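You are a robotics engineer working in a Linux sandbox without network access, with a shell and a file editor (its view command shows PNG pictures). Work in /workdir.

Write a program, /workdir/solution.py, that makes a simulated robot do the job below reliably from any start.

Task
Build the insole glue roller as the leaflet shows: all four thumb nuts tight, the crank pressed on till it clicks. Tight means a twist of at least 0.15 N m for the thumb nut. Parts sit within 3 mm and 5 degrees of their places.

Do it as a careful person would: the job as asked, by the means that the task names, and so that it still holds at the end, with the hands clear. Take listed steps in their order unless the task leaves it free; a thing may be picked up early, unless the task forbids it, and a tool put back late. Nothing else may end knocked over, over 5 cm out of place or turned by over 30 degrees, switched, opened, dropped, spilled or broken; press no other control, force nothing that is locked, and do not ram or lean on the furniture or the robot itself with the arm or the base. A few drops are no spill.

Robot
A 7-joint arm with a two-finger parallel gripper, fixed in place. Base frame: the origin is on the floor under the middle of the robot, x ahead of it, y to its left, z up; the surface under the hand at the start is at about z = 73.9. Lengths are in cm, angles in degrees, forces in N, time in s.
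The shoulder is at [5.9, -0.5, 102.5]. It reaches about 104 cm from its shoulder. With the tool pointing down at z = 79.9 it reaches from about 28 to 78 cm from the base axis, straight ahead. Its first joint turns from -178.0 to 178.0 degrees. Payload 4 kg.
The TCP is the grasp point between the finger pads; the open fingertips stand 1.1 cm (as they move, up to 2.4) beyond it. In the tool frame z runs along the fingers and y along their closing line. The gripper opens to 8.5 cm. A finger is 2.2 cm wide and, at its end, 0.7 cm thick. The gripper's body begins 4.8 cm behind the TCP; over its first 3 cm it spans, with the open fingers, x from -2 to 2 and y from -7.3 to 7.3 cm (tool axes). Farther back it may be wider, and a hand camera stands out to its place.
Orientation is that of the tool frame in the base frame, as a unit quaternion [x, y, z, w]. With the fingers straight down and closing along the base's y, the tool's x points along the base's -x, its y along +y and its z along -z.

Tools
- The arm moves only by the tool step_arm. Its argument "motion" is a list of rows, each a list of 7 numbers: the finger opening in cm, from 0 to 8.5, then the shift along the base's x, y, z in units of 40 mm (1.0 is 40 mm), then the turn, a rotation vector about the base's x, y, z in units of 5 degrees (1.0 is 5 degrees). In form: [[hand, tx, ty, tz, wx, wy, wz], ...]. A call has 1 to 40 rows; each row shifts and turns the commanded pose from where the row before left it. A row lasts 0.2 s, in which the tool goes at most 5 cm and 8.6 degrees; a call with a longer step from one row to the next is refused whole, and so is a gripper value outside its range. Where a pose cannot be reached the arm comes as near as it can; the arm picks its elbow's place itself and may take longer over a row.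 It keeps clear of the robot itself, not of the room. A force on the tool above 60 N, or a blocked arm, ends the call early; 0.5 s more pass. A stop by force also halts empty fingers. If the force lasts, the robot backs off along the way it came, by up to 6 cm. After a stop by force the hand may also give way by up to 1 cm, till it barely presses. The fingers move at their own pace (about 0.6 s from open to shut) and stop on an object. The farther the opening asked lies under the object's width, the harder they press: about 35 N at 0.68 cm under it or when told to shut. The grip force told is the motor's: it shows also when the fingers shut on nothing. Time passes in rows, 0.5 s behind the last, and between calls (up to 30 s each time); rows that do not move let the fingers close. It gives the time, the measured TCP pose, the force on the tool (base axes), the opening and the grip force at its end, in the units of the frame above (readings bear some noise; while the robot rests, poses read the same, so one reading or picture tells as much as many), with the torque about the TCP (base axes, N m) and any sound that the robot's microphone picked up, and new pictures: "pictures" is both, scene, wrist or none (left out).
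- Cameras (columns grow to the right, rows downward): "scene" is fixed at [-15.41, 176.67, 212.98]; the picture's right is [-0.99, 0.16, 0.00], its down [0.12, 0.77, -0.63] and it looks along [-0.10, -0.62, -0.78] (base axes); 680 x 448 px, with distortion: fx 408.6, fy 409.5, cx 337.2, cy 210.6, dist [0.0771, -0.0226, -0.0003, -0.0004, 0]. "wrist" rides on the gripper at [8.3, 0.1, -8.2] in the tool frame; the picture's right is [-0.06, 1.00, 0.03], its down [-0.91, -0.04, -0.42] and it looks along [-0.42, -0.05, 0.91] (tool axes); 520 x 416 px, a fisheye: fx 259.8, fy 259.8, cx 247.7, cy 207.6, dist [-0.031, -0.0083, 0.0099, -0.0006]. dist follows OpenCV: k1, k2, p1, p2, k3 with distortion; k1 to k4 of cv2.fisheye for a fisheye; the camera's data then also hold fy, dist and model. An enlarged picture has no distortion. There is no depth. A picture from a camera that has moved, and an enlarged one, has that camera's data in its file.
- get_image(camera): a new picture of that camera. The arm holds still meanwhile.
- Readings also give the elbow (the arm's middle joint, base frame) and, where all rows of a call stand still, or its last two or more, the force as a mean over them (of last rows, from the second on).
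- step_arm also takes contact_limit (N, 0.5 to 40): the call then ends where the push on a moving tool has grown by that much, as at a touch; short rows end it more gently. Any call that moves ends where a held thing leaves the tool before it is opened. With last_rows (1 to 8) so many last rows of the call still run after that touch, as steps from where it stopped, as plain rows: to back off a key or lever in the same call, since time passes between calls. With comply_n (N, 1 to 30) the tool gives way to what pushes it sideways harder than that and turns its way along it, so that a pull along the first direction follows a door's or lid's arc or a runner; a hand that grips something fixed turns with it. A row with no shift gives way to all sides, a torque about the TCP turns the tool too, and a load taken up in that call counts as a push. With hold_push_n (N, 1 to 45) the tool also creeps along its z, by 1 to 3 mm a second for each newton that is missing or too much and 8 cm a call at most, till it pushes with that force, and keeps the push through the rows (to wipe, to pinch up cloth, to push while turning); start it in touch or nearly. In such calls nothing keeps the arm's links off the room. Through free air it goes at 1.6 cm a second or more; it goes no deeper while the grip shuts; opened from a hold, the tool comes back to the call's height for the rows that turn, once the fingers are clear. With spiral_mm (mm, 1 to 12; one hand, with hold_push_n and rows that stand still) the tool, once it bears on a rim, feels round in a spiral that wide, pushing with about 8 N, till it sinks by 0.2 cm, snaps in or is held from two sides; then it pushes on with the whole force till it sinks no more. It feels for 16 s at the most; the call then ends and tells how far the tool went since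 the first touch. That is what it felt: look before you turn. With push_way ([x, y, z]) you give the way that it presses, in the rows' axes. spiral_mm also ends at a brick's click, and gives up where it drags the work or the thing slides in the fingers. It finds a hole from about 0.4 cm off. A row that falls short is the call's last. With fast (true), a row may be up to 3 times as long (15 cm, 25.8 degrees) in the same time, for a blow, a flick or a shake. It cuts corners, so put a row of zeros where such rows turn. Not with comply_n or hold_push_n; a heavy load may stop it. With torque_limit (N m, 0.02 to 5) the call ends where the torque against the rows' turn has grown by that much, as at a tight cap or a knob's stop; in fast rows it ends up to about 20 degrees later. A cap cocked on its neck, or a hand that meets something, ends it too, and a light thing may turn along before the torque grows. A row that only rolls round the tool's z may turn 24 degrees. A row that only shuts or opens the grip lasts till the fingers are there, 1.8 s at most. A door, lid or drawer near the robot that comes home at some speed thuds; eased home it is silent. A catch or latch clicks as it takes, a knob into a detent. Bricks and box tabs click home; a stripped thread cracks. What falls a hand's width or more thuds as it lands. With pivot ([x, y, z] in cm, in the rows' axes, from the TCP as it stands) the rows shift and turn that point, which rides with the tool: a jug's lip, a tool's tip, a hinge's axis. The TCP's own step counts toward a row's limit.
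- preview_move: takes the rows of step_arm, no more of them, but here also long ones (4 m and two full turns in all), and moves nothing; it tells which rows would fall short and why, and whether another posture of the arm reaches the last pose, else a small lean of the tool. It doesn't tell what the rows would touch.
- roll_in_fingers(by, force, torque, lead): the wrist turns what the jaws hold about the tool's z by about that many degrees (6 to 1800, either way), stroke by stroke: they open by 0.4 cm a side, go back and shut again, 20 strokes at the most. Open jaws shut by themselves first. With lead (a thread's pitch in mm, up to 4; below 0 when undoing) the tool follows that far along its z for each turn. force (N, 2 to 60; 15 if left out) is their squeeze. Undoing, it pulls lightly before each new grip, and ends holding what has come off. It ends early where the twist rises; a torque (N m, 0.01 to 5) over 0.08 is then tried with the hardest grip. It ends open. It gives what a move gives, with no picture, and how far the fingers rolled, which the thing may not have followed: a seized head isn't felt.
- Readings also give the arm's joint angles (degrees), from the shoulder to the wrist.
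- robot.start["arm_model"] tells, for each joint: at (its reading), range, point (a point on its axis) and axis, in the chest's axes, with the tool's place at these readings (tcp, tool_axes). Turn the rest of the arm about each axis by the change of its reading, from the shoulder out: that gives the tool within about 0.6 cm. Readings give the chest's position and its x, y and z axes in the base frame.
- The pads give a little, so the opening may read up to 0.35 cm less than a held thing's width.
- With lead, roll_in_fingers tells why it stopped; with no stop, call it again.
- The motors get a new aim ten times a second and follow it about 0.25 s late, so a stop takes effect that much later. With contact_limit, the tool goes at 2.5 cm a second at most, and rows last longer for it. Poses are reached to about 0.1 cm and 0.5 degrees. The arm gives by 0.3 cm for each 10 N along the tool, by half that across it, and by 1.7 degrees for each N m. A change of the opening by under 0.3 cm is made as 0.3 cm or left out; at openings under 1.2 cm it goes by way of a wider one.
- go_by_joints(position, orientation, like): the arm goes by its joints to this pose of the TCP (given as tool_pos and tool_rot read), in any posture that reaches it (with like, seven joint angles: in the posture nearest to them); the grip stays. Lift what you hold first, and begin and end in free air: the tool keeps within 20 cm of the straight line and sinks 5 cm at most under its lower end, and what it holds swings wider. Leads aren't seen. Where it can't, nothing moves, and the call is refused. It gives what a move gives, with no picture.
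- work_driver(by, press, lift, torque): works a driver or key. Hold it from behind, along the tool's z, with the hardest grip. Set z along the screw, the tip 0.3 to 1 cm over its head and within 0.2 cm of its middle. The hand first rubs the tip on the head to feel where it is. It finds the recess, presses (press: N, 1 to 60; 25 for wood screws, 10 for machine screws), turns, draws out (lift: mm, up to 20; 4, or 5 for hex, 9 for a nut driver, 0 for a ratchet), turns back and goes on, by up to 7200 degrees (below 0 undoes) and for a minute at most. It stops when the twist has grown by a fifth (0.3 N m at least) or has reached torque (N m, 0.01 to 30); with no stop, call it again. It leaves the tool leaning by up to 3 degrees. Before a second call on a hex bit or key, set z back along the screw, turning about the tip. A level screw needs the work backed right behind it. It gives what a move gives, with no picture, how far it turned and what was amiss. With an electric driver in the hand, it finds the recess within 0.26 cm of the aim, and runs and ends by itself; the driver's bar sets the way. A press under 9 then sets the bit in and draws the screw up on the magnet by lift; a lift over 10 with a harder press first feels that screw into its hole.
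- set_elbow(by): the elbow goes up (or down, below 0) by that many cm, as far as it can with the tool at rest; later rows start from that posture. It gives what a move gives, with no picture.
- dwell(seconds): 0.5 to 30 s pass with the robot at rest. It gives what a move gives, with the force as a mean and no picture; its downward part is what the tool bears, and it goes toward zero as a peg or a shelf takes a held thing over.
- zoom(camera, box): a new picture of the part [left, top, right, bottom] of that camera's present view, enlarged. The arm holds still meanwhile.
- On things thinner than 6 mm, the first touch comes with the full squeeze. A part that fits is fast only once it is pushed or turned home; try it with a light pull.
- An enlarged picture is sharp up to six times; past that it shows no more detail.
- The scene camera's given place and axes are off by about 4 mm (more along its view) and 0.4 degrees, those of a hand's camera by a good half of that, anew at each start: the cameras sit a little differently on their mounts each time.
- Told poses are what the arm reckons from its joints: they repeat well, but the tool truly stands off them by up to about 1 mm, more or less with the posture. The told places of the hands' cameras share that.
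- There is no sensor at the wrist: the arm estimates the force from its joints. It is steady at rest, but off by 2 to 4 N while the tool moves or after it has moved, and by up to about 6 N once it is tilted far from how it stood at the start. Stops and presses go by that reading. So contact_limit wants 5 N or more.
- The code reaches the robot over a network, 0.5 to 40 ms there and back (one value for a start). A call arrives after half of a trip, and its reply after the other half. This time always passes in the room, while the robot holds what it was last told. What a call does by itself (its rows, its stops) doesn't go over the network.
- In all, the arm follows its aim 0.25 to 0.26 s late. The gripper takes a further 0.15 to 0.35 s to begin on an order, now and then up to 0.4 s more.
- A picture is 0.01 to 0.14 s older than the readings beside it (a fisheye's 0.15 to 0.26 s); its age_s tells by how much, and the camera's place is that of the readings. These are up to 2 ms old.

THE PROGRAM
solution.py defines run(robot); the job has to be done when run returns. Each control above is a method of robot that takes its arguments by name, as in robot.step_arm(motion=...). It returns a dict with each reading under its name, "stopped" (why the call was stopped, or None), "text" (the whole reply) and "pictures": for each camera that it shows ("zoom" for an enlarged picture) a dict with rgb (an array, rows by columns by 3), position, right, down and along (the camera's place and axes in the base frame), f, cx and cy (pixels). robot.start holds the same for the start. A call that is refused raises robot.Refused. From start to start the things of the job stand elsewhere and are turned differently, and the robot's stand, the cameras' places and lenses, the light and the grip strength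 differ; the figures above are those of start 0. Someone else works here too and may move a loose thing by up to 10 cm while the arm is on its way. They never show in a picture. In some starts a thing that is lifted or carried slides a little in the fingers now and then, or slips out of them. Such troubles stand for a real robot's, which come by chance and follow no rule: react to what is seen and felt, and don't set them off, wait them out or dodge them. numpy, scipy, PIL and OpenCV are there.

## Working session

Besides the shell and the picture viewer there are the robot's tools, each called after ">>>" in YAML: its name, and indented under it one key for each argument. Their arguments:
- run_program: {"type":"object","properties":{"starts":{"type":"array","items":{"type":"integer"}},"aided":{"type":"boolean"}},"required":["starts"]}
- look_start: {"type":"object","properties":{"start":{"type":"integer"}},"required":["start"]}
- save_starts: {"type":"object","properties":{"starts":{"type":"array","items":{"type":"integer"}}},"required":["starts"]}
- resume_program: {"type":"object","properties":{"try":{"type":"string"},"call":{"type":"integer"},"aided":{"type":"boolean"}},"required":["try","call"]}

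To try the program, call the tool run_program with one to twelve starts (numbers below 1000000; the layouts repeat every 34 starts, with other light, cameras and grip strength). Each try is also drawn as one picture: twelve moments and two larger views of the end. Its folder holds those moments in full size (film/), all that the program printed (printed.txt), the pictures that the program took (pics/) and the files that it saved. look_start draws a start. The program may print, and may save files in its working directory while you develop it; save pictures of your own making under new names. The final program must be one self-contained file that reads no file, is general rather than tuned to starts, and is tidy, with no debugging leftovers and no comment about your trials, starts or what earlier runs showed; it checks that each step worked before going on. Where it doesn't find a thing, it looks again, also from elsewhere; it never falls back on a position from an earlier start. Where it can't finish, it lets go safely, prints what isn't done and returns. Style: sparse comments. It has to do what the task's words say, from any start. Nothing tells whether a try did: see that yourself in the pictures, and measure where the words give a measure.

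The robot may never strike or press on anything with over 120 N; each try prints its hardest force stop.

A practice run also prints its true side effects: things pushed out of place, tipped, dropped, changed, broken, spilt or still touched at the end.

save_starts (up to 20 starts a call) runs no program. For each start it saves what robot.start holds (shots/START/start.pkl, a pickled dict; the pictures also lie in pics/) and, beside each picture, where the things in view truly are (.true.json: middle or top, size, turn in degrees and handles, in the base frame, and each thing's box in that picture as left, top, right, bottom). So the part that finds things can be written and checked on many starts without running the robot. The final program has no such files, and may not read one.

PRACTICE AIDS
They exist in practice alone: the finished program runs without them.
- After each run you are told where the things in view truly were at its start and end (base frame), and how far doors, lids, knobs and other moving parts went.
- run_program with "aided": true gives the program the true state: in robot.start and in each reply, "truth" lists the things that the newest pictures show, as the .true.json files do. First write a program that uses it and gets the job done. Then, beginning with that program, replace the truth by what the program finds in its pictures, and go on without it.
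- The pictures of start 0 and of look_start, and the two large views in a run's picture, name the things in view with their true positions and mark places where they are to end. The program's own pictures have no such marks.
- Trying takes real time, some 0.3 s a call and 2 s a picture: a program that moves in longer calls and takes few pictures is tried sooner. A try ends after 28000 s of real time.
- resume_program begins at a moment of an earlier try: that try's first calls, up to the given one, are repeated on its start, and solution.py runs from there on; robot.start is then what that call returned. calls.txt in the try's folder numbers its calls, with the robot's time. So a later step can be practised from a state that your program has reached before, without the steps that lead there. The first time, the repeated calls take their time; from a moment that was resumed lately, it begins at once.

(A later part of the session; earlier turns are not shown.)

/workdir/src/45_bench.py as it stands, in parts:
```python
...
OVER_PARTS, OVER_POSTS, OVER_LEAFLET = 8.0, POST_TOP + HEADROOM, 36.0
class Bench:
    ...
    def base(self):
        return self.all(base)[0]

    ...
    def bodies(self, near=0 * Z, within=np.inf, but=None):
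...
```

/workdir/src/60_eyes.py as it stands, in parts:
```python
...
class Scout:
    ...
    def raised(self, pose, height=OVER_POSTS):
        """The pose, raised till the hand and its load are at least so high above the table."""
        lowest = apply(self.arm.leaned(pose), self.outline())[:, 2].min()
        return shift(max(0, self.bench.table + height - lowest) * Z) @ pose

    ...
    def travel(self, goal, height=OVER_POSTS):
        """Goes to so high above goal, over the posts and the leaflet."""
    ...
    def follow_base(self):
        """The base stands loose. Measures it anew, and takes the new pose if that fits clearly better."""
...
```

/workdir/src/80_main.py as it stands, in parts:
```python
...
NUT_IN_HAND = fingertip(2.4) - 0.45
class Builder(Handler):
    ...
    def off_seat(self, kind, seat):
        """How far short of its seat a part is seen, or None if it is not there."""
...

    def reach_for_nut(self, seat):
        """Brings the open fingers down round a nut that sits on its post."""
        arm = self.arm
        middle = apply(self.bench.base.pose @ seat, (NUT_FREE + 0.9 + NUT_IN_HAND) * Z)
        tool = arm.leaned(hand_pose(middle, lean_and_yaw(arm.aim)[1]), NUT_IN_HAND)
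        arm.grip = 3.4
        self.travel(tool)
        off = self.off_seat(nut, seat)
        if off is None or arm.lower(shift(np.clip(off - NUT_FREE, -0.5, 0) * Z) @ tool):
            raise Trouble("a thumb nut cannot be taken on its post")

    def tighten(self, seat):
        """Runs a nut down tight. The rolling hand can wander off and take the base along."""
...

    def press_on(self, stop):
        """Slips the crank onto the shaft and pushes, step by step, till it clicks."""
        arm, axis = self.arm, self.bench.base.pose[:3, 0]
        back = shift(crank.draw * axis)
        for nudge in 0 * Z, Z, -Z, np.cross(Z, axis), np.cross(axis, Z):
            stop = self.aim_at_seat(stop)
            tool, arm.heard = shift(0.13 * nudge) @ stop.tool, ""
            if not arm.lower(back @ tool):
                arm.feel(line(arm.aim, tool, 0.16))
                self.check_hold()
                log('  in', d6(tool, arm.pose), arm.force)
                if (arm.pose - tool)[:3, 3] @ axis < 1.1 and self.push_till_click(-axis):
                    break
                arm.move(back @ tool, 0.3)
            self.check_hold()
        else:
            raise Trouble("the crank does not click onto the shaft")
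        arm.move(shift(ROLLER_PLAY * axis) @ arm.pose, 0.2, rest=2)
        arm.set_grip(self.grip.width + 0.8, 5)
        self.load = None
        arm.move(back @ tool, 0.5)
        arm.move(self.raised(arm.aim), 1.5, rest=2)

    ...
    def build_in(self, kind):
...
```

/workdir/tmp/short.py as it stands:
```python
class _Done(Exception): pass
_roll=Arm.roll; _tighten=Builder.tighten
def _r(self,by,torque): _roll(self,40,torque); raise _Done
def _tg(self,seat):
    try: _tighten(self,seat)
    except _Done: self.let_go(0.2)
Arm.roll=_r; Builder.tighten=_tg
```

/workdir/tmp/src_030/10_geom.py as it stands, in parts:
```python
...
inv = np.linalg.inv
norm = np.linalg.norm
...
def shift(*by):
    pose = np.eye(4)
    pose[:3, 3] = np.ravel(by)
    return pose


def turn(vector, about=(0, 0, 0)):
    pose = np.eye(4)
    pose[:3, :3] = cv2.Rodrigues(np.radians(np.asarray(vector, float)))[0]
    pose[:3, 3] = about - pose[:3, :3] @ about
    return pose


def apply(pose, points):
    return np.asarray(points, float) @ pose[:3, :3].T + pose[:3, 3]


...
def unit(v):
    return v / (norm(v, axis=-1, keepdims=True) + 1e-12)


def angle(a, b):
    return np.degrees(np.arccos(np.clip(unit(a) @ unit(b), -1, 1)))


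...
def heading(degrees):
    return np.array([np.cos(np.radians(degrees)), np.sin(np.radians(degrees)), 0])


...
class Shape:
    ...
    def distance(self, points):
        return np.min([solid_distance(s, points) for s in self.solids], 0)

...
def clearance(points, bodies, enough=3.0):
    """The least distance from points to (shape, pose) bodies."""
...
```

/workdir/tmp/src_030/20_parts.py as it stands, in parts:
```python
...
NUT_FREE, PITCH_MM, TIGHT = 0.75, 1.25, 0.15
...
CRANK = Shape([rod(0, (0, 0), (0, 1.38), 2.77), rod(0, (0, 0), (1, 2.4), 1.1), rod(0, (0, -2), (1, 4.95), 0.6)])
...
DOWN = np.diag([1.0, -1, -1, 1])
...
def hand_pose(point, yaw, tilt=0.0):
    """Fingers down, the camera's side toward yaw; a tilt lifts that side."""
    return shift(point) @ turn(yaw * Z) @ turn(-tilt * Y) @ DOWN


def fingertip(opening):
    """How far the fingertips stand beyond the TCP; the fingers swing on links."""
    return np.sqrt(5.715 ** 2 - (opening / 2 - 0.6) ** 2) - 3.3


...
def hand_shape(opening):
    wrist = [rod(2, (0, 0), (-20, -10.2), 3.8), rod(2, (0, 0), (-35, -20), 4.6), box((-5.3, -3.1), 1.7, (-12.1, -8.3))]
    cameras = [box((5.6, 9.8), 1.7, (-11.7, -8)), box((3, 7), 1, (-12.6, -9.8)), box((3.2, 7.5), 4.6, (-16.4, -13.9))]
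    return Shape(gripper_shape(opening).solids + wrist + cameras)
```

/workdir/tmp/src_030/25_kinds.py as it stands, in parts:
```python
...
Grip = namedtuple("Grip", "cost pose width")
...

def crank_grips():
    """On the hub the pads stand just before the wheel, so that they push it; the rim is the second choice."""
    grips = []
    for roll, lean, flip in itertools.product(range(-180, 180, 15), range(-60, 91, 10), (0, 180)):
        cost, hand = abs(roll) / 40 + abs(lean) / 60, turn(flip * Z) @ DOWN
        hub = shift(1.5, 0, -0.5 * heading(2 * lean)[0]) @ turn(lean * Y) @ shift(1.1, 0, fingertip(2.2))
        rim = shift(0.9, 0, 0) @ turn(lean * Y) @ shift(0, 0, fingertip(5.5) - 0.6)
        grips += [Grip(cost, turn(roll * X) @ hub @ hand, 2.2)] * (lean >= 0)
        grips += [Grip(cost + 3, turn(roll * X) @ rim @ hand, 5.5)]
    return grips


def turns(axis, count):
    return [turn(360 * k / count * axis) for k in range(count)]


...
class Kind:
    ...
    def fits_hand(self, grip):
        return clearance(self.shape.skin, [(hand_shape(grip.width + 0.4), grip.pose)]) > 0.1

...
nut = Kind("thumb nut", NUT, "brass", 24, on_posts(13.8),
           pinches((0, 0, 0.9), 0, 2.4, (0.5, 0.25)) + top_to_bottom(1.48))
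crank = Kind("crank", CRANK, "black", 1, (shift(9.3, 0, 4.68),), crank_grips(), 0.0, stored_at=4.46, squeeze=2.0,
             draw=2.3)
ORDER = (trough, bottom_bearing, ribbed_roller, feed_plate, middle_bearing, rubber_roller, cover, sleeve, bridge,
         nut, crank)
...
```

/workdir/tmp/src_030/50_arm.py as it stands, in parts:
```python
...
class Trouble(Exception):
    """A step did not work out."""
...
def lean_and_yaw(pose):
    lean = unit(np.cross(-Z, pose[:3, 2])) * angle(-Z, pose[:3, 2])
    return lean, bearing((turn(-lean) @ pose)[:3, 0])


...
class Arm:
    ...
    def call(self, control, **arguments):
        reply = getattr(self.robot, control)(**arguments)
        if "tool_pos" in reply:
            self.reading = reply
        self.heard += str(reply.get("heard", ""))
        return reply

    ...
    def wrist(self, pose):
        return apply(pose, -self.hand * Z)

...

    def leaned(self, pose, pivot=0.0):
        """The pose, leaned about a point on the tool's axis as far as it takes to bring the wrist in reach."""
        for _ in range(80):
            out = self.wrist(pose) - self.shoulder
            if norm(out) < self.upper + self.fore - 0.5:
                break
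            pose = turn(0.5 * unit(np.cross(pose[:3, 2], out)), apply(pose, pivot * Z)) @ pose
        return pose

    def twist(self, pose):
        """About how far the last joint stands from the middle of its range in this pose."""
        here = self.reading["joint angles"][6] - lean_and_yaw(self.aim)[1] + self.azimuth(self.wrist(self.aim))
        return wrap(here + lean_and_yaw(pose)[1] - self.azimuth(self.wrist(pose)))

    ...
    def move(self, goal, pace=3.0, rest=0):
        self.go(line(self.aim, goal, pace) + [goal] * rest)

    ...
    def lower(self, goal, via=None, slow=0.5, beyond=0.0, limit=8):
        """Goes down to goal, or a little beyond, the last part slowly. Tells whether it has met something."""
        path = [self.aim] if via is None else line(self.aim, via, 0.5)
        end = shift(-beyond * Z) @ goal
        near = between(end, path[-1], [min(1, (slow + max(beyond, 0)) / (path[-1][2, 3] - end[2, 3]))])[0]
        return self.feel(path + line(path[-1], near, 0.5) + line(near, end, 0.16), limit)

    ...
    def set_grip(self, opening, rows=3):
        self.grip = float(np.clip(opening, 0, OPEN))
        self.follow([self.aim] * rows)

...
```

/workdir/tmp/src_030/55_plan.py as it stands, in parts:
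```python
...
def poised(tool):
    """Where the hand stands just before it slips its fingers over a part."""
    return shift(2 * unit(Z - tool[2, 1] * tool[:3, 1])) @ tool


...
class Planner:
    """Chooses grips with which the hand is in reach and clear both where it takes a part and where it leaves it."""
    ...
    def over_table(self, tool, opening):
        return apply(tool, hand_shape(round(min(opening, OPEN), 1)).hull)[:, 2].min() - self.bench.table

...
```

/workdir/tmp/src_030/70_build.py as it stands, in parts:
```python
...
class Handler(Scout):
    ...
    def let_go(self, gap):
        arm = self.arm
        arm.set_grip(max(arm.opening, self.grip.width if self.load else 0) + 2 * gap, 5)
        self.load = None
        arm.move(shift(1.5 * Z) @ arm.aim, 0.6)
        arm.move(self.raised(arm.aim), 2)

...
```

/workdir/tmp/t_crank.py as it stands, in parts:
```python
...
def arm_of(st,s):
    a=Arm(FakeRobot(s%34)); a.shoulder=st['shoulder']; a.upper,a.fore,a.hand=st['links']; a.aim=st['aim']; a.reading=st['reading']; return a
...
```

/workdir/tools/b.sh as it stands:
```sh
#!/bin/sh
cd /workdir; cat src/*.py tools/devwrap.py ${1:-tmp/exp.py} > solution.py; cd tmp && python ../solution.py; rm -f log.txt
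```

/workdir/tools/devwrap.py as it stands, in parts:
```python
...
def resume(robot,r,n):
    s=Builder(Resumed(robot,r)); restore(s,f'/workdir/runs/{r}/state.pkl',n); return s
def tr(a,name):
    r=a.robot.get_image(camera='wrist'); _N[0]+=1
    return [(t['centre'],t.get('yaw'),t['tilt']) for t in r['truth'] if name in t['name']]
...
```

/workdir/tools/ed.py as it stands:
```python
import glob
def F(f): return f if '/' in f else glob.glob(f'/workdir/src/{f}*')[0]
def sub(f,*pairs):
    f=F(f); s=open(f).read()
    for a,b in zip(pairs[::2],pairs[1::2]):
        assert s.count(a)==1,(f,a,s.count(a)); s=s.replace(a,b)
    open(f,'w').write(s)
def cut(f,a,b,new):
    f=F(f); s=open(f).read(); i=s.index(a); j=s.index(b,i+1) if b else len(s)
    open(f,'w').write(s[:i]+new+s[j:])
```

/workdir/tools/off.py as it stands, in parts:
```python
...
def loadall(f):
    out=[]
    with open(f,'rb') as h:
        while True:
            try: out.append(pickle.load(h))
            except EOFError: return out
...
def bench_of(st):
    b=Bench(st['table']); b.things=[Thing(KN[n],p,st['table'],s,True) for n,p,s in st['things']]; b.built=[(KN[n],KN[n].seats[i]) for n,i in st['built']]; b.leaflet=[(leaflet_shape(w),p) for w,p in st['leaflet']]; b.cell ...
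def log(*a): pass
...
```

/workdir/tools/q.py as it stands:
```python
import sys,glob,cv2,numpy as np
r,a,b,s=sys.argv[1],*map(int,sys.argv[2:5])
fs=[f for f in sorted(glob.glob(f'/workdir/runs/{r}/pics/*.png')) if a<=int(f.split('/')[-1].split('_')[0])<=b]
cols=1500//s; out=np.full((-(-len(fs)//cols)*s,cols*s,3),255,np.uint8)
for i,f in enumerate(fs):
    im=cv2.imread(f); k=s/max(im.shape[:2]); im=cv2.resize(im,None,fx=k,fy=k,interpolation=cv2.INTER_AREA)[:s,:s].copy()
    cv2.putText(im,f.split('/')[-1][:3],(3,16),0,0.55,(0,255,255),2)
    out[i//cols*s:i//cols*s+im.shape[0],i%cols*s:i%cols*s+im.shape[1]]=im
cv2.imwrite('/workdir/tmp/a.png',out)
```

```bash
cd /workdir; python - <<'E' > tmp/lay.txt
import glob
d={}
for f in sorted(glob.glob('runs/0[23]*/state.pkl')):
    d[int(f.split('start')[1].split('/')[0])%34]=f
print(*[d[k] for k in sorted(d)])
E
time python tmp/t_crank.py 0 $(cat tmp/lay.txt) | cut -c1-170
```

```text
026_start2040 0 43 ['w2.2 roll0 lean10 o r0.20 sp41.2', 'w2.2 roll0 lean20 o r0.88 sp46.7', 'w2.2 roll0 lean20 i r0.82 sp46.7']
029_start3061 1 85 ['w2.2 roll0 lean10 o r0.20 sp30.6', 'w2.2 roll0 lean20 o r0.88 sp36.4', 'w2.2 roll0 lean20 i r0.82 sp36.4']
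027_start2450 2 92 ['w2.2 roll0 lean10 o r0.20 sp20.6', 'w2.2 roll0 lean20 o r0.88 sp21.2', 'w2.2 roll0 lean20 i r0.82 sp21.2']
027_start2485 3 78 ['w2.2 roll0 lean10 o r0.20 sp16.0', 'w2.2 roll0 lean20 o r0.88 sp13.8', 'w2.2 roll0 lean20 i r0.82 sp13.8']
027_start2520 4 4 ['w2.2 roll30 lean10 o r0.22 sp1.5', 'w2.2 roll45 lean-0 o r0.85 sp7.7', 'w5.5 roll45 lean10 o r0.32 sp3.8']
026_start2079 5 65 ['w2.2 roll0 lean10 o r0.20 sp14.9', 'w2.2 roll0 lean20 o r0.88 sp11.4', 'w2.2 roll0 lean20 i r0.82 sp11.4']
031_start6 6 88 ['w2.2 roll0 lean10 o r0.20 sp17.9', 'w2.2 roll0 lean20 o r0.88 sp16.3', 'w2.2 roll0 lean20 i r0.82 sp16.3']
027_start2591 7 86 ['w2.2 roll0 lean10 o r0.20 sp26.5', 'w2.2 roll0 lean20 o r0.88 sp24.0', 'w2.2 roll0 lean20 i r0.82 sp24.0']
029_start5006 8 74 ['w2.2 roll0 lean10 o r0.20 sp16.7', 'w2.2 roll0 lean20 o r0.88 sp13.6', 'w2.2 roll0 lean20 i r0.82 sp13.6']
026_start1165 9 90 ['w2.2 roll0 lean10 o r0.20 sp20.6', 'w2.2 roll0 lean20 o r0.88 sp20.5', 'w2.2 roll0 lean20 i r0.82 sp20.5']
027_start2628 10 34 ['w2.2 roll0 lean10 o r0.20 sp1.8', 'w2.2 roll15 lean20 o r0.85 sp6.9', 'w2.2 roll15 lean20 i r0.27 sp6.9']
027_start2663 11 31 ['w2.2 roll0 lean10 o r0.20 sp7.0', 'w2.2 roll0 lean20 o r0.84 sp3.2', 'w2.2 roll0 lean20 i r0.82 sp3.2']
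027_start2698 12 90 ['w2.2 roll0 lean10 o r0.20 sp22.5', 'w2.2 roll0 lean20 o r0.88 sp21.9', 'w2.2 roll0 lean20 i r0.82 sp21.9']
029_start2155 13 94 ['w2.2 roll0 lean10 o r0.20 sp22.3', 'w2.2 roll0 lean20 o r0.88 sp23.3', 'w2.2 roll0 lean20 i r0.82 sp23.3']
024_start694 14 76 ['w2.2 roll0 lean10 o r0.20 sp14.3', 'w2.2 roll0 lean20 o r0.88 sp12.4', 'w2.2 roll0 lean20 i r0.82 sp12.4']
023_start185 15 91 ['w2.2 roll0 lean10 o r0.20 sp23.6', 'w2.2 roll0 lean20 o r0.88 sp23.1', 'w2.2 roll0 lean20 i r0.82 sp23.1']
025_start730 16 85 ['w2.2 roll0 lean10 o r0.20 sp24.1', 'w2.2 roll0 lean20 o r0.88 sp22.6', 'w2.2 roll0 lean20 i r0.82 sp22.6']
026_start2193 17 99 ['w2.2 roll0 lean10 o r0.20 sp26.9', 'w2.2 roll0 lean20 o r0.88 sp30.0', 'w2.2 roll0 lean20 i r0.82 sp30.0']
023_start256 18 89 ['w2.2 roll0 lean10 o r0.20 sp26.3', 'w2.2 roll0 lean20 o r0.88 sp25.0', 'w2.2 roll0 lean20 i r0.82 sp25.0']
024_start767 19 3 ['w2.2 roll-45 lean-0 o r0.85 sp4.7', 'w5.5 roll-45 lean10 o r0.33 sp0.9', 'w5.5 roll-45 lean10 i r0.33 sp0.9']
026_start2230 20 88 ['w2.2 roll0 lean10 o r0.20 sp20.2', 'w2.2 roll0 lean20 o r0.88 sp19.3', 'w2.2 roll0 lean20 i r0.82 sp19.3']
031_start5019 21 29 ['w2.2 roll15 lean20 o r0.85 sp5.1', 'w2.2 roll15 lean20 i r0.27 sp5.1', 'w2.2 roll15 lean30 o r0.85 sp2.4']
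026_start2266 22 9 ['w2.2 roll0 lean10 o r0.20 sp0.6', 'w2.2 roll30 lean10 o r0.22 sp7.3', 'w2.2 roll30 lean20 i r0.56 sp1.8']
029_start3049 23 32 ['w2.2 roll0 lean10 o r0.20 sp2.5', 'w2.2 roll15 lean20 o r0.85 sp6.8', 'w2.2 roll15 lean20 i r0.27 sp6.8']
025_start1146 24 75 ['w2.2 roll0 lean10 o r0.20 sp34.4', 'w2.2 roll0 lean20 o r0.88 sp38.8', 'w2.2 roll0 lean20 i r0.82 sp38.8']
023_start365 25 15 ['w2.2 roll0 lean10 o r0.20 sp5.0', 'w2.2 roll15 lean20 o r0.85 sp1.1', 'w2.2 roll15 lean20 i r0.27 sp1.1']
023_start400 26 5 ['w2.2 roll-30 lean10 o r0.22 sp7.8', 'w2.2 roll-30 lean20 o r0.86 sp2.4', 'w2.2 roll-30 lean20 i r0.56 sp2.4']
026_start1285 27 19 ['w2.2 roll0 lean10 o r0.20 sp48.3', 'w2.2 roll-30 lean10 o r0.22 sp43.3', 'w2.2 roll30 lean10 o r0.22 sp45.6']
025_start1048 28 91 ['w2.2 roll0 lean10 o r0.20 sp23.8', 'w2.2 roll0 lean20 o r0.88 sp23.0', 'w2.2 roll0 lean20 i r0.82 sp23.0']
024_start879 29 12 ['w2.2 roll0 lean10 o r0.20 sp2.8', 'w2.2 roll-15 lean20 o r0.85 sp4.0', 'w2.2 roll-15 lean20 i r0.27 sp4.0']
031_start30 30 0 []
031_start2343 31 11 ['w2.2 roll0 lean10 o r0.20 sp4.8', 'w2.2 roll-30 lean10 o r0.22 sp6.1', 'w2.2 roll-30 lean20 i r0.56 sp0.7']
029_start3058 32 1 ['w2.2 roll45 lean-0 o r0.85 sp1.0']
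025_start917 33 20 ['w2.2 roll0 lean10 o r0.20 sp0.7', 'w2.2 roll15 lean20 o r0.85 sp3.3', 'w2.2 roll15 lean20 i r0.27 sp3.3']
real	0m56.700s
user	0m55.965s
sys	0m0.460s
```

```bash
cd /workdir; cat > tmp/t_c3.py <<'E'
exec(open('/workdir/tmp/t_crank.py').read().split("def report")[0])
for f in ('runs/031_start30/state.pkl','runs/029_start3058/state.pkl'):
    s=int(f.split('start')[1].split('/')[0]); st=loadall(f)[-1]
    b=bench_of(st); b.built=[(k,x) for k in ORDER[:-1] for x in k.seats]; b.things=[t for t in b.things if t.kind in (base,cradle)]
    a=arm_of(st,s); pl=Planner(a,b); B=b.base.pose; draw=2.3*B[:3,0]; mach=np.vstack([apply(p,sh.skin) for sh,p in b.bodies()]); sh,L=b.leaflet[0]
    for roll,lean in itertools.product((37.5,45,52.5),(0,-3,-6)):
        pose=turn(roll*X)@shift(1.5-2.77*heading(lean)[1]*1.2,0,-.5)@turn(lean*Y)@shift(1.1,0,fingertip(2.2))@DOWN
        g=Grip(0,pose,2.2); tool=B@crank.seats[0]@pose; hand=hand_shape(2.7); way=[tool,shift(draw)@tool]+[a.leaned(shift(draw+up*Z)@poised(tool)) for up in range(0,13,2)]
        print(s,roll,lean,crank.fits_hand(g),'spare %.2f machine %.2f sheet %.2f table %.2f'%(a.upper+a.fore-norm(a.wrist(shift(draw)@tool)-a.shoulder),clearance(mach,[(hand,p) for p in way]),min(sh.distance(apply(inv(L)@p,hand.skin)).min() for p in way),pl.over_table(tool,2.7)))
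E
python tmp/t_c3.py
```

```text
30 37.5 0 True spare 1.22 machine 0.85 sheet 0.45 table 3.05
30 37.5 -3 True spare 2.79 machine 0.51 sheet 1.09 table 3.04
30 37.5 -6 True spare 4.36 machine 0.12 sheet 1.28 table 3.04
30 45 0 True spare 1.17 machine 0.85 sheet 0.19 table 2.86
30 45 -3 True spare 2.74 machine 0.67 sheet 0.82 table 2.87
30 45 -6 True spare 4.31 machine 0.33 sheet 1.13 table 2.88
30 52.5 0 True spare 0.88 machine 0.85 sheet 0.02 table 2.62
30 52.5 -3 True spare 2.45 machine 0.72 sheet 0.46 table 2.63
30 52.5 -6 True spare 4.01 machine 0.44 sheet 0.98 table 2.64
3058 37.5 0 True spare 1.29 machine 0.85 sheet 3.32 table 3.05
3058 37.5 -3 True spare 2.85 machine 0.51 sheet 3.86 table 3.04
3058 37.5 -6 True spare 4.42 machine 0.12 sheet 4.41 table 3.04
3058 45 0 True spare 1.00 machine 0.85 sheet 2.77 table 2.86
3058 45 -3 True spare 2.56 machine 0.67 sheet 3.29 table 2.87
3058 45 -6 True spare 4.12 machine 0.33 sheet 3.82 table 2.88
3058 52.5 0 True spare 0.51 machine 0.85 sheet 2.19 table 2.62
3058 52.5 -3 True spare 2.05 machine 0.72 sheet 2.67 table 2.63
3058 52.5 -6 True spare 3.61 machine 0.44 sheet 3.17 table 2.64
```

```bash
cd /workdir; PYTHONPATH=tools python - <<'E'
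from ed import *
cut('25','def crank_grips','def turns','''def crank_grips():
    """On the hub the pads stand just before the wheel, so that they push it; the rim is the second choice."""
    grips, rolls, leans = [], [*range(-180, 180, 15), -38, 38], [*range(-60, 91, 10), -3, -6]
    for roll, lean, flip in itertools.product(rolls, leans, (0, 180)):
        cost, hand, back = abs(roll) / 40 + abs(lean) / 60, turn(flip * Z) @ DOWN, max(0, -lean)
        corner = shift(1.5 + 0.058 * back, 0, -0.5 * heading(2 * lean)[0])
        hub = corner @ turn(lean * Y) @ shift(1.1, 0, fingertip(2.2))
        rim = shift(0.9, 0, 0) @ turn(lean * Y) @ shift(0, 0, fingertip(5.5) - 0.6)
        grips += [Grip(cost + back / 8, turn(roll * X) @ hub @ hand, 2.2)] * (back < 7)
        grips += [Grip(cost + 3, turn(roll * X) @ rim @ hand, 5.5)]
    return grips


''')
E
python tmp/t_crank.py 0 runs/031_start30/state.pkl runs/026_start2308/state.pkl runs/029_start3058/state.pkl runs/024_start767/state.pkl runs/027_start2520/state.pkl
sed -n 510,517p runs/031_start30/calls.txt; grep SNAP runs/031_start5019/log.txt | tail -5
cat > tmp/exp.py <<'E'
def run(robot):
    s=resume(robot,'031_start30',514); s.build_in(crank); log('DONE',tr(s.arm,'crank'),tr(s.arm,'base'),apply(s.bench.base.pose@crank.seats[0],CRANK.centre))
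    s.arm.move(s.raised(s.arm.aim, OVER_POSTS + 10))
E
sh tools/b.sh
```

```text
031_start30 30 8 ['w2.2 roll38 lean-3 o r0.52 sp2.8', 'w2.2 roll38 lean-3 i r0.52 sp2.8', 'w2.2 roll45 lean-3 o r0.32 sp2.7']
026_start2308 30 10 ['w2.2 roll38 lean-0 o r0.37 sp1.0', 'w2.2 roll45 lean-0 o r0.24 sp1.0', 'w2.2 roll38 lean-3 o r0.52 sp2.6']
029_start3058 32 10 ['w2.2 roll38 lean-0 o r0.85 sp1.3', 'w2.2 roll45 lean-0 o r0.85 sp1.0', 'w2.2 roll38 lean-3 o r0.52 sp2.8']
024_start767 19 15 ['w2.2 roll-38 lean-0 o r0.85 sp5.1', 'w2.2 roll-45 lean-0 o r0.85 sp4.7', 'w2.2 roll-38 lean-3 o r0.52 sp6.7']
027_start2520 4 17 ['w2.2 roll30 lean10 o r0.22 sp1.5', 'w2.2 roll38 lean-0 o r0.85 sp7.7', 'w2.2 roll38 lean10 o r0.85 sp1.9']
510 1136.7 s step_arm
511 1142.4 s roll_in_fingers
512 1143.9 s step_arm
513 1145.4 s step_arm
514 1146.5 s step_arm
515 1167.9 s step_arm
516 1167.9 s zoom
517 1170.3 s step_arm
[502] SNAP 1179.7
[527] SNAP 1233.7
[552] SNAP 1286.7
[577] SNAP 1339.5
[632] SNAP 1453.8
```

>>> resume_program:
  try: "031_start30"
  call: 514
  aided: true

```text
start 30: the program ran to its end; ended at 1204 s after 26 calls; force stops 0; side effects: none; picture: runs/032_start30/film.png
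truly, at the start (base frame, cm): glue roller base middle [44.9, -46.9, 81.9], turned -68.0 degrees; glue trough middle [36.7, -23.2, 75.1], turned -151.0 degrees; bottom bearing middle [-3.7, -61.8, 75.6], turned 104.0 degrees; bottom bearing middle [33.5, -55.8, 75.6], turned 15.0 degrees; ribbed roller middle [59.3, -23.6, 77.0], turned 132.0 degrees; feed plate middle [27.2, -32.9, 77.1], turned -5.0 degrees; middle bearing middle [28.1, -58.3, 76.3], turned -33.0 degrees; middle bearing middle [6.0, -56.1, 76.3], turned 48.0 degrees; rubber roller middle [65.3, -28.8, 77.0], turned -48.0 degrees; bearing cover middle [13.4, -74.9, 74.8], turned 159.0 degrees; bearing cover middle [8.5, -46.2, 74.8], turned -59.0 degrees; buffer sleeve middle [17.6, -48.2, 75.0], turned -65.0 degrees; buffer sleeve middle [19.7, -70.7, 75.0], turned -67.0 degrees; buffer sleeve middle [6.3, -40.5, 75.0], turned -159.0 degrees; buffer sleeve middle [17.0, -42.5, 75.0], turned -112.0 degrees; top bridge middle [50.6, -13.5, 74.5], turned 165.0 degrees
truly, at the end (base frame, cm): glue roller base middle [44.9, -46.9, 81.9], turned -68.0 degrees; glue trough middle [46.3, -46.5, 76.7], turned 112.0 degrees; bottom bearing middle [43.3, -39.2, 77.2], turned -67.0 degrees; bottom bearing middle [49.2, -53.6, 77.2], turned -68.0 degrees; ribbed roller middle [46.6, -47.3, 78.8], turned -158.0 degrees; feed plate middle [41.5, -48.3, 78.7], turned -68.0 degrees; middle bearing middle [49.2, -53.7, 81.1], turned 112.0 degrees; middle bearing middle [43.3, -39.2, 81.1], turned 112.0 degrees; rubber roller middle [46.2, -46.3, 83.2], turned -158.0 degrees; bearing cover middle [49.2, -53.6, 84.1], turned 112.0 degrees; bearing cover middle [43.2, -39.1, 84.1], turned -68.0 degrees;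 buffer sleeve middle [40.8, -40.2, 85.9], turned -30.0 degrees; buffer sleeve middle [51.7, -52.6, 85.9], turned -43.0 degrees; buffer sleeve middle [46.7, -54.7, 85.9], turned -122.0 degrees; buffer sleeve middle [45.8, -38.2, 85.9], turned -76.0 degrees; top bridge middle [46.2, -46.5, 87.4], turned 112.0 degrees
```

```bash
cd /workdir; cat runs/032_start30/log.txt; python tools/q.py 032_start30 1 9999 375
cat > tmp/exp.py <<'E'
def run(robot):
    s=resume(robot,'031_start5019',577); a,b=s.arm,s.bench; _N[0]=507
    a.reading=robot.start; a.reading=a.call('dwell',seconds=0.5) if 'tool_pos' not in robot.start else robot.start
    a.aim=a.pose; a.grip=a.opening; b.things=[t for t in b.things if t.kind is not nut]
    seat=min(nut.seats,key=lambda x:norm((b.base.pose@x-a.pose)[:2,3]))
    b.built=[(k,x) for k,x in b.built if k is not nut]+[(nut,x) for x in nut.seats if x is not seat]
    def first(seat): del s.reach_for_nut
    s.reach_for_nut=first
    try:
        s.tighten(seat); b.built.append((nut,seat)); s.build_in(crank); log('DONE')
    except Trouble as t: log('TROUBLE',t)
    a.move(s.raised(a.aim, OVER_POSTS + 10)); log(tr(a,'base'),b.base.centre)
E
sh tools/b.sh
```

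```text
[514] SNAP 1146.5
[514] crank direct cost 1.38 1.37 2.02 w 2.2 tilt 38.1 38.1 drop 0
[524]   inhand [0.05 0.   0.  ] [ 0.2  -0.17 -0.06] [0.83 0.77] 2.28 33.7
[527]   inhand [ 0.   -0.    0.02] [-0.08 -0.45 -0.05] [0.79 0.73] 2.28 34.1
[530]   in [ 0.03 -0.04 -0.11 -0.02 -0.11  0.2 ] [ 3.3  0.3 -0.9]
[530]   push -0.97 0.02 -72.3 
[531]   push -2.67 0.01 -72.14 snap
[537]   seen [-0.15 -0.02 -0.01  0.22] [0.92 0.87]
[539] DONE [] [([44.9, -46.9, 81.9], -68.0, 0)] [ 50.61 -57.26  78.75]
```

View /workdir/tmp/a.png

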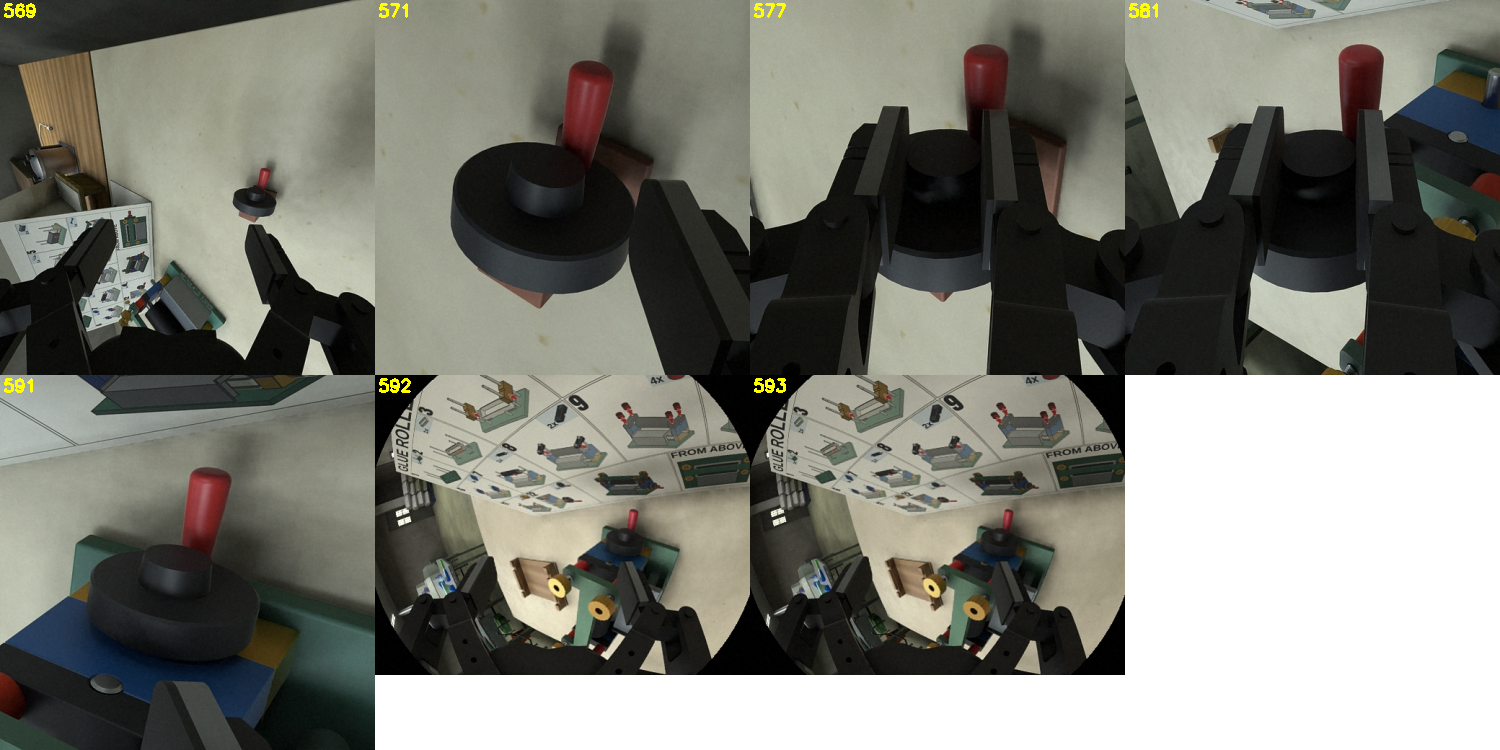

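>>> resume_program:
  try: "030_start5019"
  call: 507
  aided: true

```text
start 5019: the program ran to its end; ended at 1921 s after 53 calls; force stops 0; side effects: none; picture: runs/033_start5019/film.png
truly, at the start (base frame, cm): glue roller base middle [49.8, 52.8, 82.5], turned -38.0 degrees; glue trough middle [32.5, 40.4, 75.8], turned -120.0 degrees; bottom bearing middle [57.7, 19.2, 76.3], turned 145.0 degrees; bottom bearing middle [53.0, 34.1, 76.3], turned 141.0 degrees; ribbed roller middle [28.9, 64.0, 77.7], turned -138.0 degrees; feed plate middle [46.2, 24.0, 77.7], turned -68.0 degrees; middle bearing middle [64.5, 33.0, 76.9], turned -45.0 degrees; middle bearing middle [75.1, 25.5, 76.9], turned 25.0 degrees; rubber roller middle [34.1, 70.0, 77.7], turned 42.0 degrees; bearing cover middle [49.0, 14.7, 75.5], turned -74.0 degrees; bearing cover middle [45.7, 37.1, 75.5], turned 32.0 degrees; buffer sleeve middle [77.1, 35.0, 75.7], turned 3.0 degrees; buffer sleeve middle [67.2, 30.1, 75.7], turned 17.0 degrees; buffer sleeve middle [83.0, 16.6, 75.7], turned -158.0 degrees; buffer sleeve middle [61.0, 36.4, 75.7], turned 128.0 degrees; top bridge middle [17.2, 56.8, 75.2], turned -19.0 degrees
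truly, at the end (base frame, cm): glue roller base middle [52.9, 52.4, 82.5], turned -52.0 degrees; bottom bearing middle [58.9, 47.1, 77.9], turned 128.0 degrees; bottom bearing middle [49.3, 59.5, 77.9], turned 128.0 degrees; ribbed roller middle [54.8, 52.5, 79.4], turned -142.0 degrees; feed plate middle [50.0, 50.2, 79.3], turned -52.0 degrees; middle bearing middle [58.9, 47.1, 81.7], turned -52.0 degrees; middle bearing middle [49.4, 59.5, 81.7], turned -52.0 degrees; rubber roller middle [54.2, 53.3, 83.9], turned 38.0 degrees; bearing cover middle [58.9, 47.2, 84.7], turned -52.0 degrees; bearing cover middle [49.3, 59.5, 84.7], turned 128.0 degrees; buffer sleeve middle [51.4, 61.2, 86.5], turned 15.0 degrees; buffer sleeve middle [47.2, 57.8, 86.5], turned 22.0 degrees; buffer sleeve middle [61.0, 48.8, 86.5], turned -119.0 degrees; buffer sleeve middle [56.8, 45.5, 86.5], turned 122.0 degrees; top bridge middle [54.0, 53.3, 88.0], turned -52.0 degrees; thumb nut middle [56.7, 45.5, 89.4], turned -74.0 degrees
```

```bash
cd /workdir; cat runs/033_start5019/log.txt; grep roll_in runs/033_start5019/trace.txt | cut -c1-600; python tools/q.py 033_start5019 1 9999 300
```

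```text
[508]   rolled 461.0 5 None 5.57
[509]   seen [ 0.01 -0.04  0.5   0.  ] [0.56 0.97]
[509]   astray 0.02 lean 4.64 spare 0.01 2.2
[510]   rolled 0.0 0 the grip shut on nothing 0.0
[511]   seen [-0.  0.  0.  0.] [0.05 0.05]
[511]   astray 0.22 lean 4.89 spare 0.15 5.3
[524]   BASE [  3.08   1.57 -15.  ] [ 0.04 -0.05  0.15] [  3.02   1.54 -14.65] [0.14 0.1  0.77]
[526]   seen [0.02 0.02 0.46 0.  ] [1.02 0.97]
[528]   rolled 750.0 5 None 3.8
[529]   seen [0.02 0.01 0.19 0.  ] [1.02 0.97]
[529]   astray 0.01 lean 6.1 spare 0.64 15.2
[530]   rolled 21.0 2 the twist at the wrist rose to the torque asked for 3.57
[531]   seen [ 0.01  0.01  0.2  -0.  ] [1.03 0.98]
[531]   astray 0.03 lean 6.31 spare 0.75 16.5
[534] SNAP 1863.6
[534] crank direct cost 0.17 0.76 1.68 w 2.2 tilt 10.0 10.0 drop 0
[544]   inhand [-0.01 -0.02 -0.02] [ 0.35  0.1  -0.04] [0.83 0.77] 2.29 30.9
[547]   inhand [ 0.02 -0.01 -0.04] [ 0.58 -0.44 -0.03] [0.88 0.82] 2.29 31.4
[550]   in [ 0.02 -0.12 -0.12 -0.02  0.31  0.2 ] [-1.  -0.1 -2.4]
[550]   push 0.53 0.04 -3.12 
[551]   push 1.1 0.07 -3.0 
[552]   push 1.33 0.07 -2.85 snap
[558]   seen [ 0.    0.05 -0.01 -0.07] [0.94 0.89]
[558] DONE
[560] [([52.9, 52.4, 82.5], -52.0, 0)] [52.87 52.49 82.63]
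508 roll_in_fingers 0 {'by': 1800, 'force': 15, 'torque': 0.3, 'lead': 1.25} 1733.2 [58.4, 51.29, 91.27] [0.0, 2.4, -1.1] [-0.4, 0.02, 0.11] 5.57 0.1 [44.5, 73.7, -8.1, 2.2, 8.8, 99.5, 106.2] mean force: [0.97, 3.66, -1.02] | fingers rolled: 461.0 | strokes: 5
510 roll_in_fingers 0 {'by': 1800, 'force': 15, 'torque': 0.3, 'lead': 1.25} 1736.9 [58.24, 51.45, 91.26] [1.9, 1.9, -0.5] [-0.3, 0.39, 0.0] 0.0 25.2 [44.5, 72.4, -7.9, 5.3, 8.5, 97.6, 105.9] mean force: [0.71, 6.68, 0.47] | fingers rolled: 0.0 | strokes: 0 | stopped: the grip shut on nothing
528 roll_in_fingers 0 {'by': 1800, 'force': 15, 'torque': 0.3, 'lead': 1.25} 1837.3 [60.77, 48.73, 91.88] [-0.7, 2.0, 1.7] [-0.21, 0.13, 0.02] 3.8 0.1 [43.0, 67.3, 10.0, 15.2, -8.8, 91.6, -157.6] mean force: [-0.71, 1.72, 0.82] | fingers rolled: 750.0 | strokes: 5
530 roll_in_fingers 0 {'by': 1800, 'force': 15, 'torque': 0.3, 'lead': 1.25} 1859.0 [60.75, 48.71, 91.92] [-0.8, 1.4, -1.6] [-0.23, -0.05, 0.06] 3.57 0.0 [41.9, 66.8, -0.7, 16.5, 1.7, 90.4, -15.1] mean force: [-0.86, 1.42, -1.53] | fingers rolled: 21.0 | strokes: 2 | stopped: the twist at the wrist rose to the torque asked for
```

View /workdir/tmp/a.png

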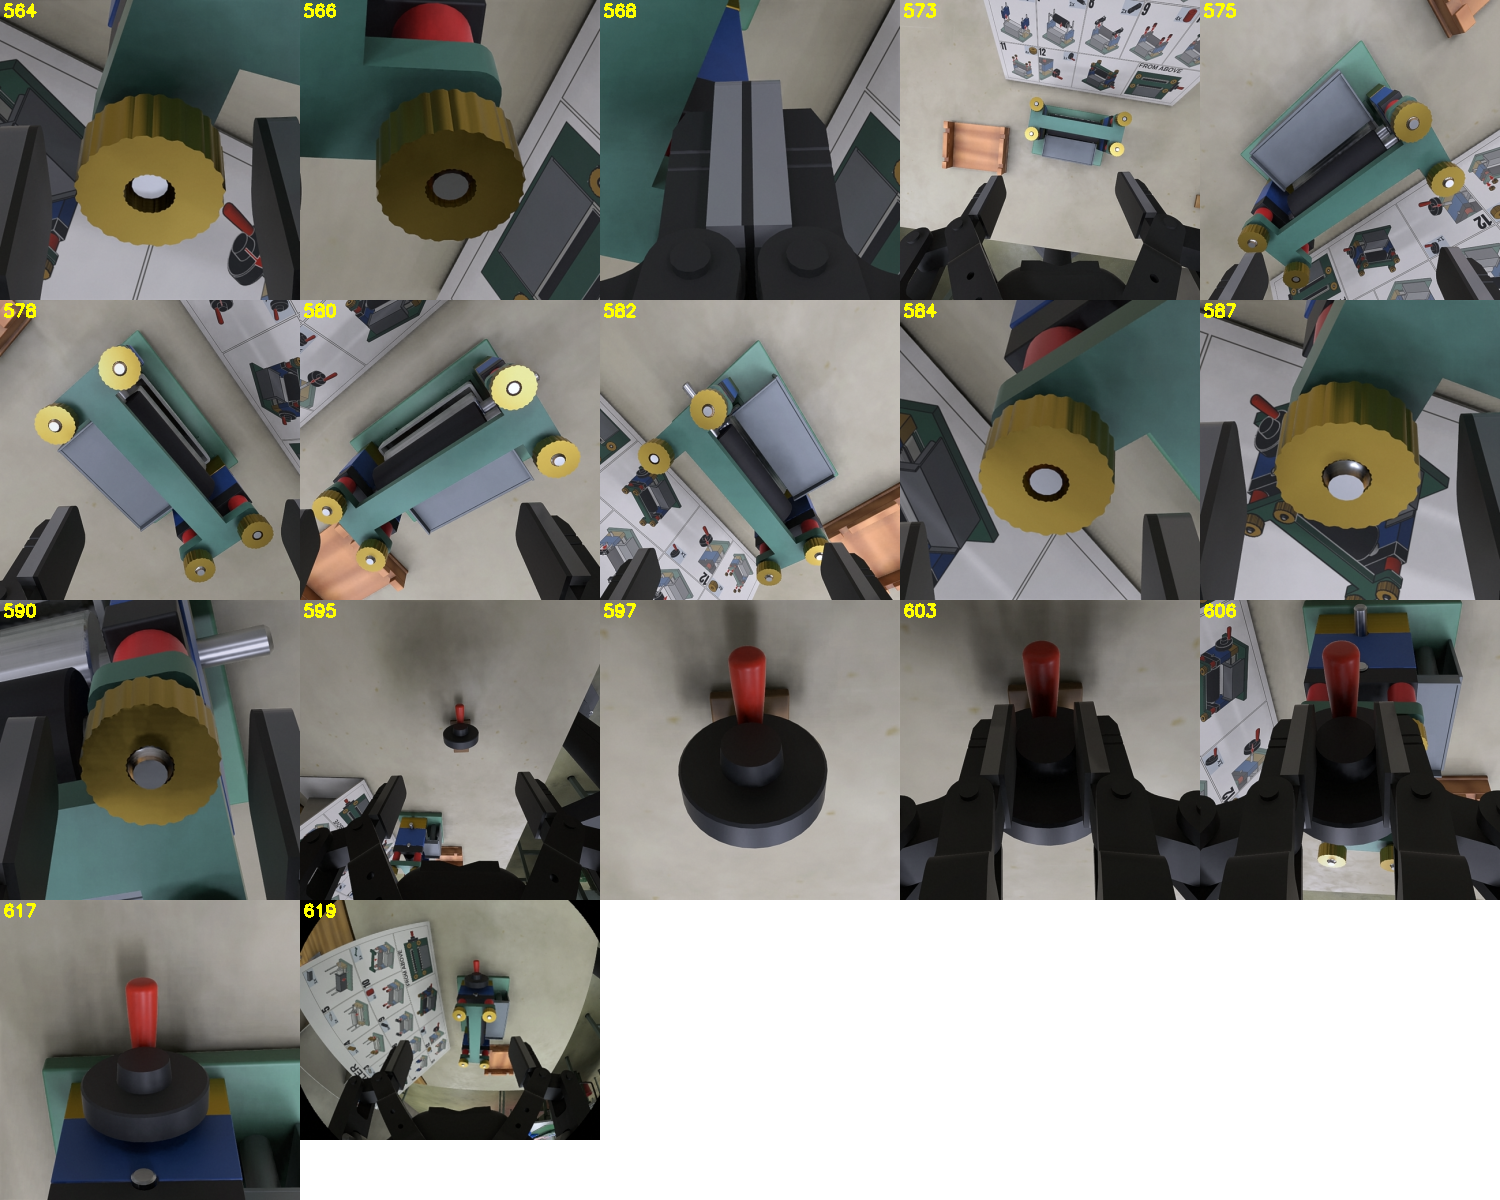

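```bash
cd /workdir
grep -h -A1 "rolled.*rose" runs/0[12]*/log.txt | grep seen | awk -F'[][]' '{print $4}' | awk '{printf "%s ",$3}'; echo
PYTHONPATH=tools python - <<'E'
from ed import *
cut('50','    def leaned','    def twist','''    def spare(self, pose):
        """How much farther the wrist could go till the elbow is straight."""
        return self.upper + self.fore - norm(self.wrist(pose) - self.shoulder)

    def leaned(self, pose, pivot=0.0, spare=0.5):
        """The pose, leaned about a point on the tool's axis as far as it takes to bring the wrist in reach."""
        for _ in range(80):
            if self.spare(pose) > spare:
                break
            out = self.wrist(pose) - self.shoulder
            pose = turn(0.5 * unit(np.cross(pose[:3, 2], out)), apply(pose, pivot * Z)) @ pose
        return pose

''')
cut('80','    def reach_for_nut','    def press_on','''    def round_nut(self, seat, off=NUT_FREE):
        """The hand's pose for a nut that stands so far above its seat."""
        middle = apply(self.bench.base.pose @ seat, (np.clip(off, 0.3, NUT_FREE) + 0.9 + NUT_IN_HAND) * Z)
        return self.arm.leaned(hand_pose(middle, lean_and_yaw(self.arm.aim)[1]), NUT_IN_HAND, 0.9)

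    def reach_for_nut(self, seat):
        self.arm.grip = 3.4
        self.travel(self.round_nut(seat))
        off = self.off_seat(nut, seat)
        if off is None or self.arm.lower(self.round_nut(seat, off)):
            raise Trouble("a thumb nut cannot be taken on its post")

    def tighten(self, seat):
        """Runs a nut down tight. A stretched arm drifts as it rolls and can shove the base, so it is set back often."""
        arm, torque = self.arm, 2 * TIGHT
        self.reach_for_nut(seat)
        for _ in range(16):
            stretched = arm.spare(arm.aim) < 1.5
            tight, off = arm.roll(450 if stretched else 1800, torque), self.off_seat(nut, seat)
            astray = norm(apply(inv(self.bench.base.pose @ seat) @ arm.pose, NUT_IN_HAND * Z)[:2])
            log('  astray', astray, 'lean', angle(arm.pose[:3, 2], -Z), 'spare', arm.spare(arm.pose), arm.reading['joint angles'][3], 'z', arm.pose[2, 3])
            if off is None or astray > 0.4:
                arm.set_grip(3.4)
                self.let_go(0.2)
                self.follow_base()
                self.reach_for_nut(seat)
            elif tight and off < 0.35:
                return self.let_go(0.2)
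            elif tight:
                arm.roll(-270, torque)
            else:
                torque = max(0.85 * torque, 1.3 * TIGHT) if off < 0.05 else torque
                if stretched:
                    arm.move(self.round_nut(seat, off), 0.3)
        raise Trouble("a thumb nut does not get tight")

''')
sub('/workdir/tmp/exp.py','def first(seat): del s.reach_for_nut','def first(seat): del s.reach_for_nut; a.move(s.round_nut(seat,s.off_seat(nut,seat)),0.3)')
E
sh tools/b.sh
```

```text
0.15 0. 0.1 0.04 0.16 0.14 0.16 0.14 0.1 0.12 0.14 0.16 0.17 0.12 0.15 0.13 0.12 0.14 0.14 0.16 0.15 0.19 0.12 0.07 0.14 0.17 0.16 0.17 0.16 0.14 0.07 0.11 0.11 0.11 0.07 0.11 0.14 0.05 0.08 0.1 0.14 0.09 0.14 0.16 0.18 0.17 
```

>>> resume_program:
  try: "030_start5019"
  call: 507
  aided: true

```text
start 5019: the program ran to its end; ended at 1861 s after 40 calls; force stops 0; side effects: none; picture: runs/034_start5019/film.png
truly, at the start (base frame, cm): glue roller base middle [49.8, 52.8, 82.5], turned -38.0 degrees; glue trough middle [32.5, 40.4, 75.8], turned -120.0 degrees; bottom bearing middle [57.7, 19.2, 76.3], turned 145.0 degrees; bottom bearing middle [53.0, 34.1, 76.3], turned 141.0 degrees; ribbed roller middle [28.9, 64.0, 77.7], turned -138.0 degrees; feed plate middle [46.2, 24.0, 77.7], turned -68.0 degrees; middle bearing middle [64.5, 33.0, 76.9], turned -45.0 degrees; middle bearing middle [75.1, 25.5, 76.9], turned 25.0 degrees; rubber roller middle [34.1, 70.0, 77.7], turned 42.0 degrees; bearing cover middle [49.0, 14.7, 75.5], turned -74.0 degrees; bearing cover middle [45.7, 37.1, 75.5], turned 32.0 degrees; buffer sleeve middle [77.1, 35.0, 75.7], turned 3.0 degrees; buffer sleeve middle [67.2, 30.1, 75.7], turned 17.0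 degrees; buffer sleeve middle [83.0, 16.6, 75.7], turned -158.0 degrees; buffer sleeve middle [61.0, 36.4, 75.7], turned 128.0 degrees; top bridge middle [17.2, 56.8, 75.2], turned -19.0 degrees
truly, at the end (base frame, cm): glue roller base middle [49.8, 52.8, 82.5], turned -38.0 degrees; bottom bearing middle [56.9, 49.2, 77.9], turned 142.0 degrees; bottom bearing middle [44.5, 58.7, 77.9], turned 142.0 degrees; ribbed roller middle [51.6, 53.3, 79.4], turned -128.0 degrees; feed plate middle [47.6, 49.9, 79.3], turned -38.0 degrees; middle bearing middle [56.9, 49.1, 81.7], turned -38.0 degrees; middle bearing middle [44.6, 58.8, 81.7], turned -38.0 degrees; rubber roller middle [50.7, 54.0, 83.9], turned 52.0 degrees; bearing cover middle [56.9, 49.2, 84.7], turned -37.0 degrees; bearing cover middle [44.5, 58.7, 84.7], turned 142.0 degrees; buffer sleeve middle [46.2, 60.9, 86.5], turned 30.0 degrees; buffer sleeve middle [43.0, 56.6, 86.5], turned 37.0 degrees; buffer sleeve middle [58.5, 51.3, 86.5], turned -105.0 degrees; buffer sleeve middle [55.3, 47.0, 86.5], turned 136.0 degrees; top bridge middle [50.7, 53.9, 88.0], turned -38.0 degrees; thumb nut middle [55.2, 47.0, 89.4], turned -59.0 degrees
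```

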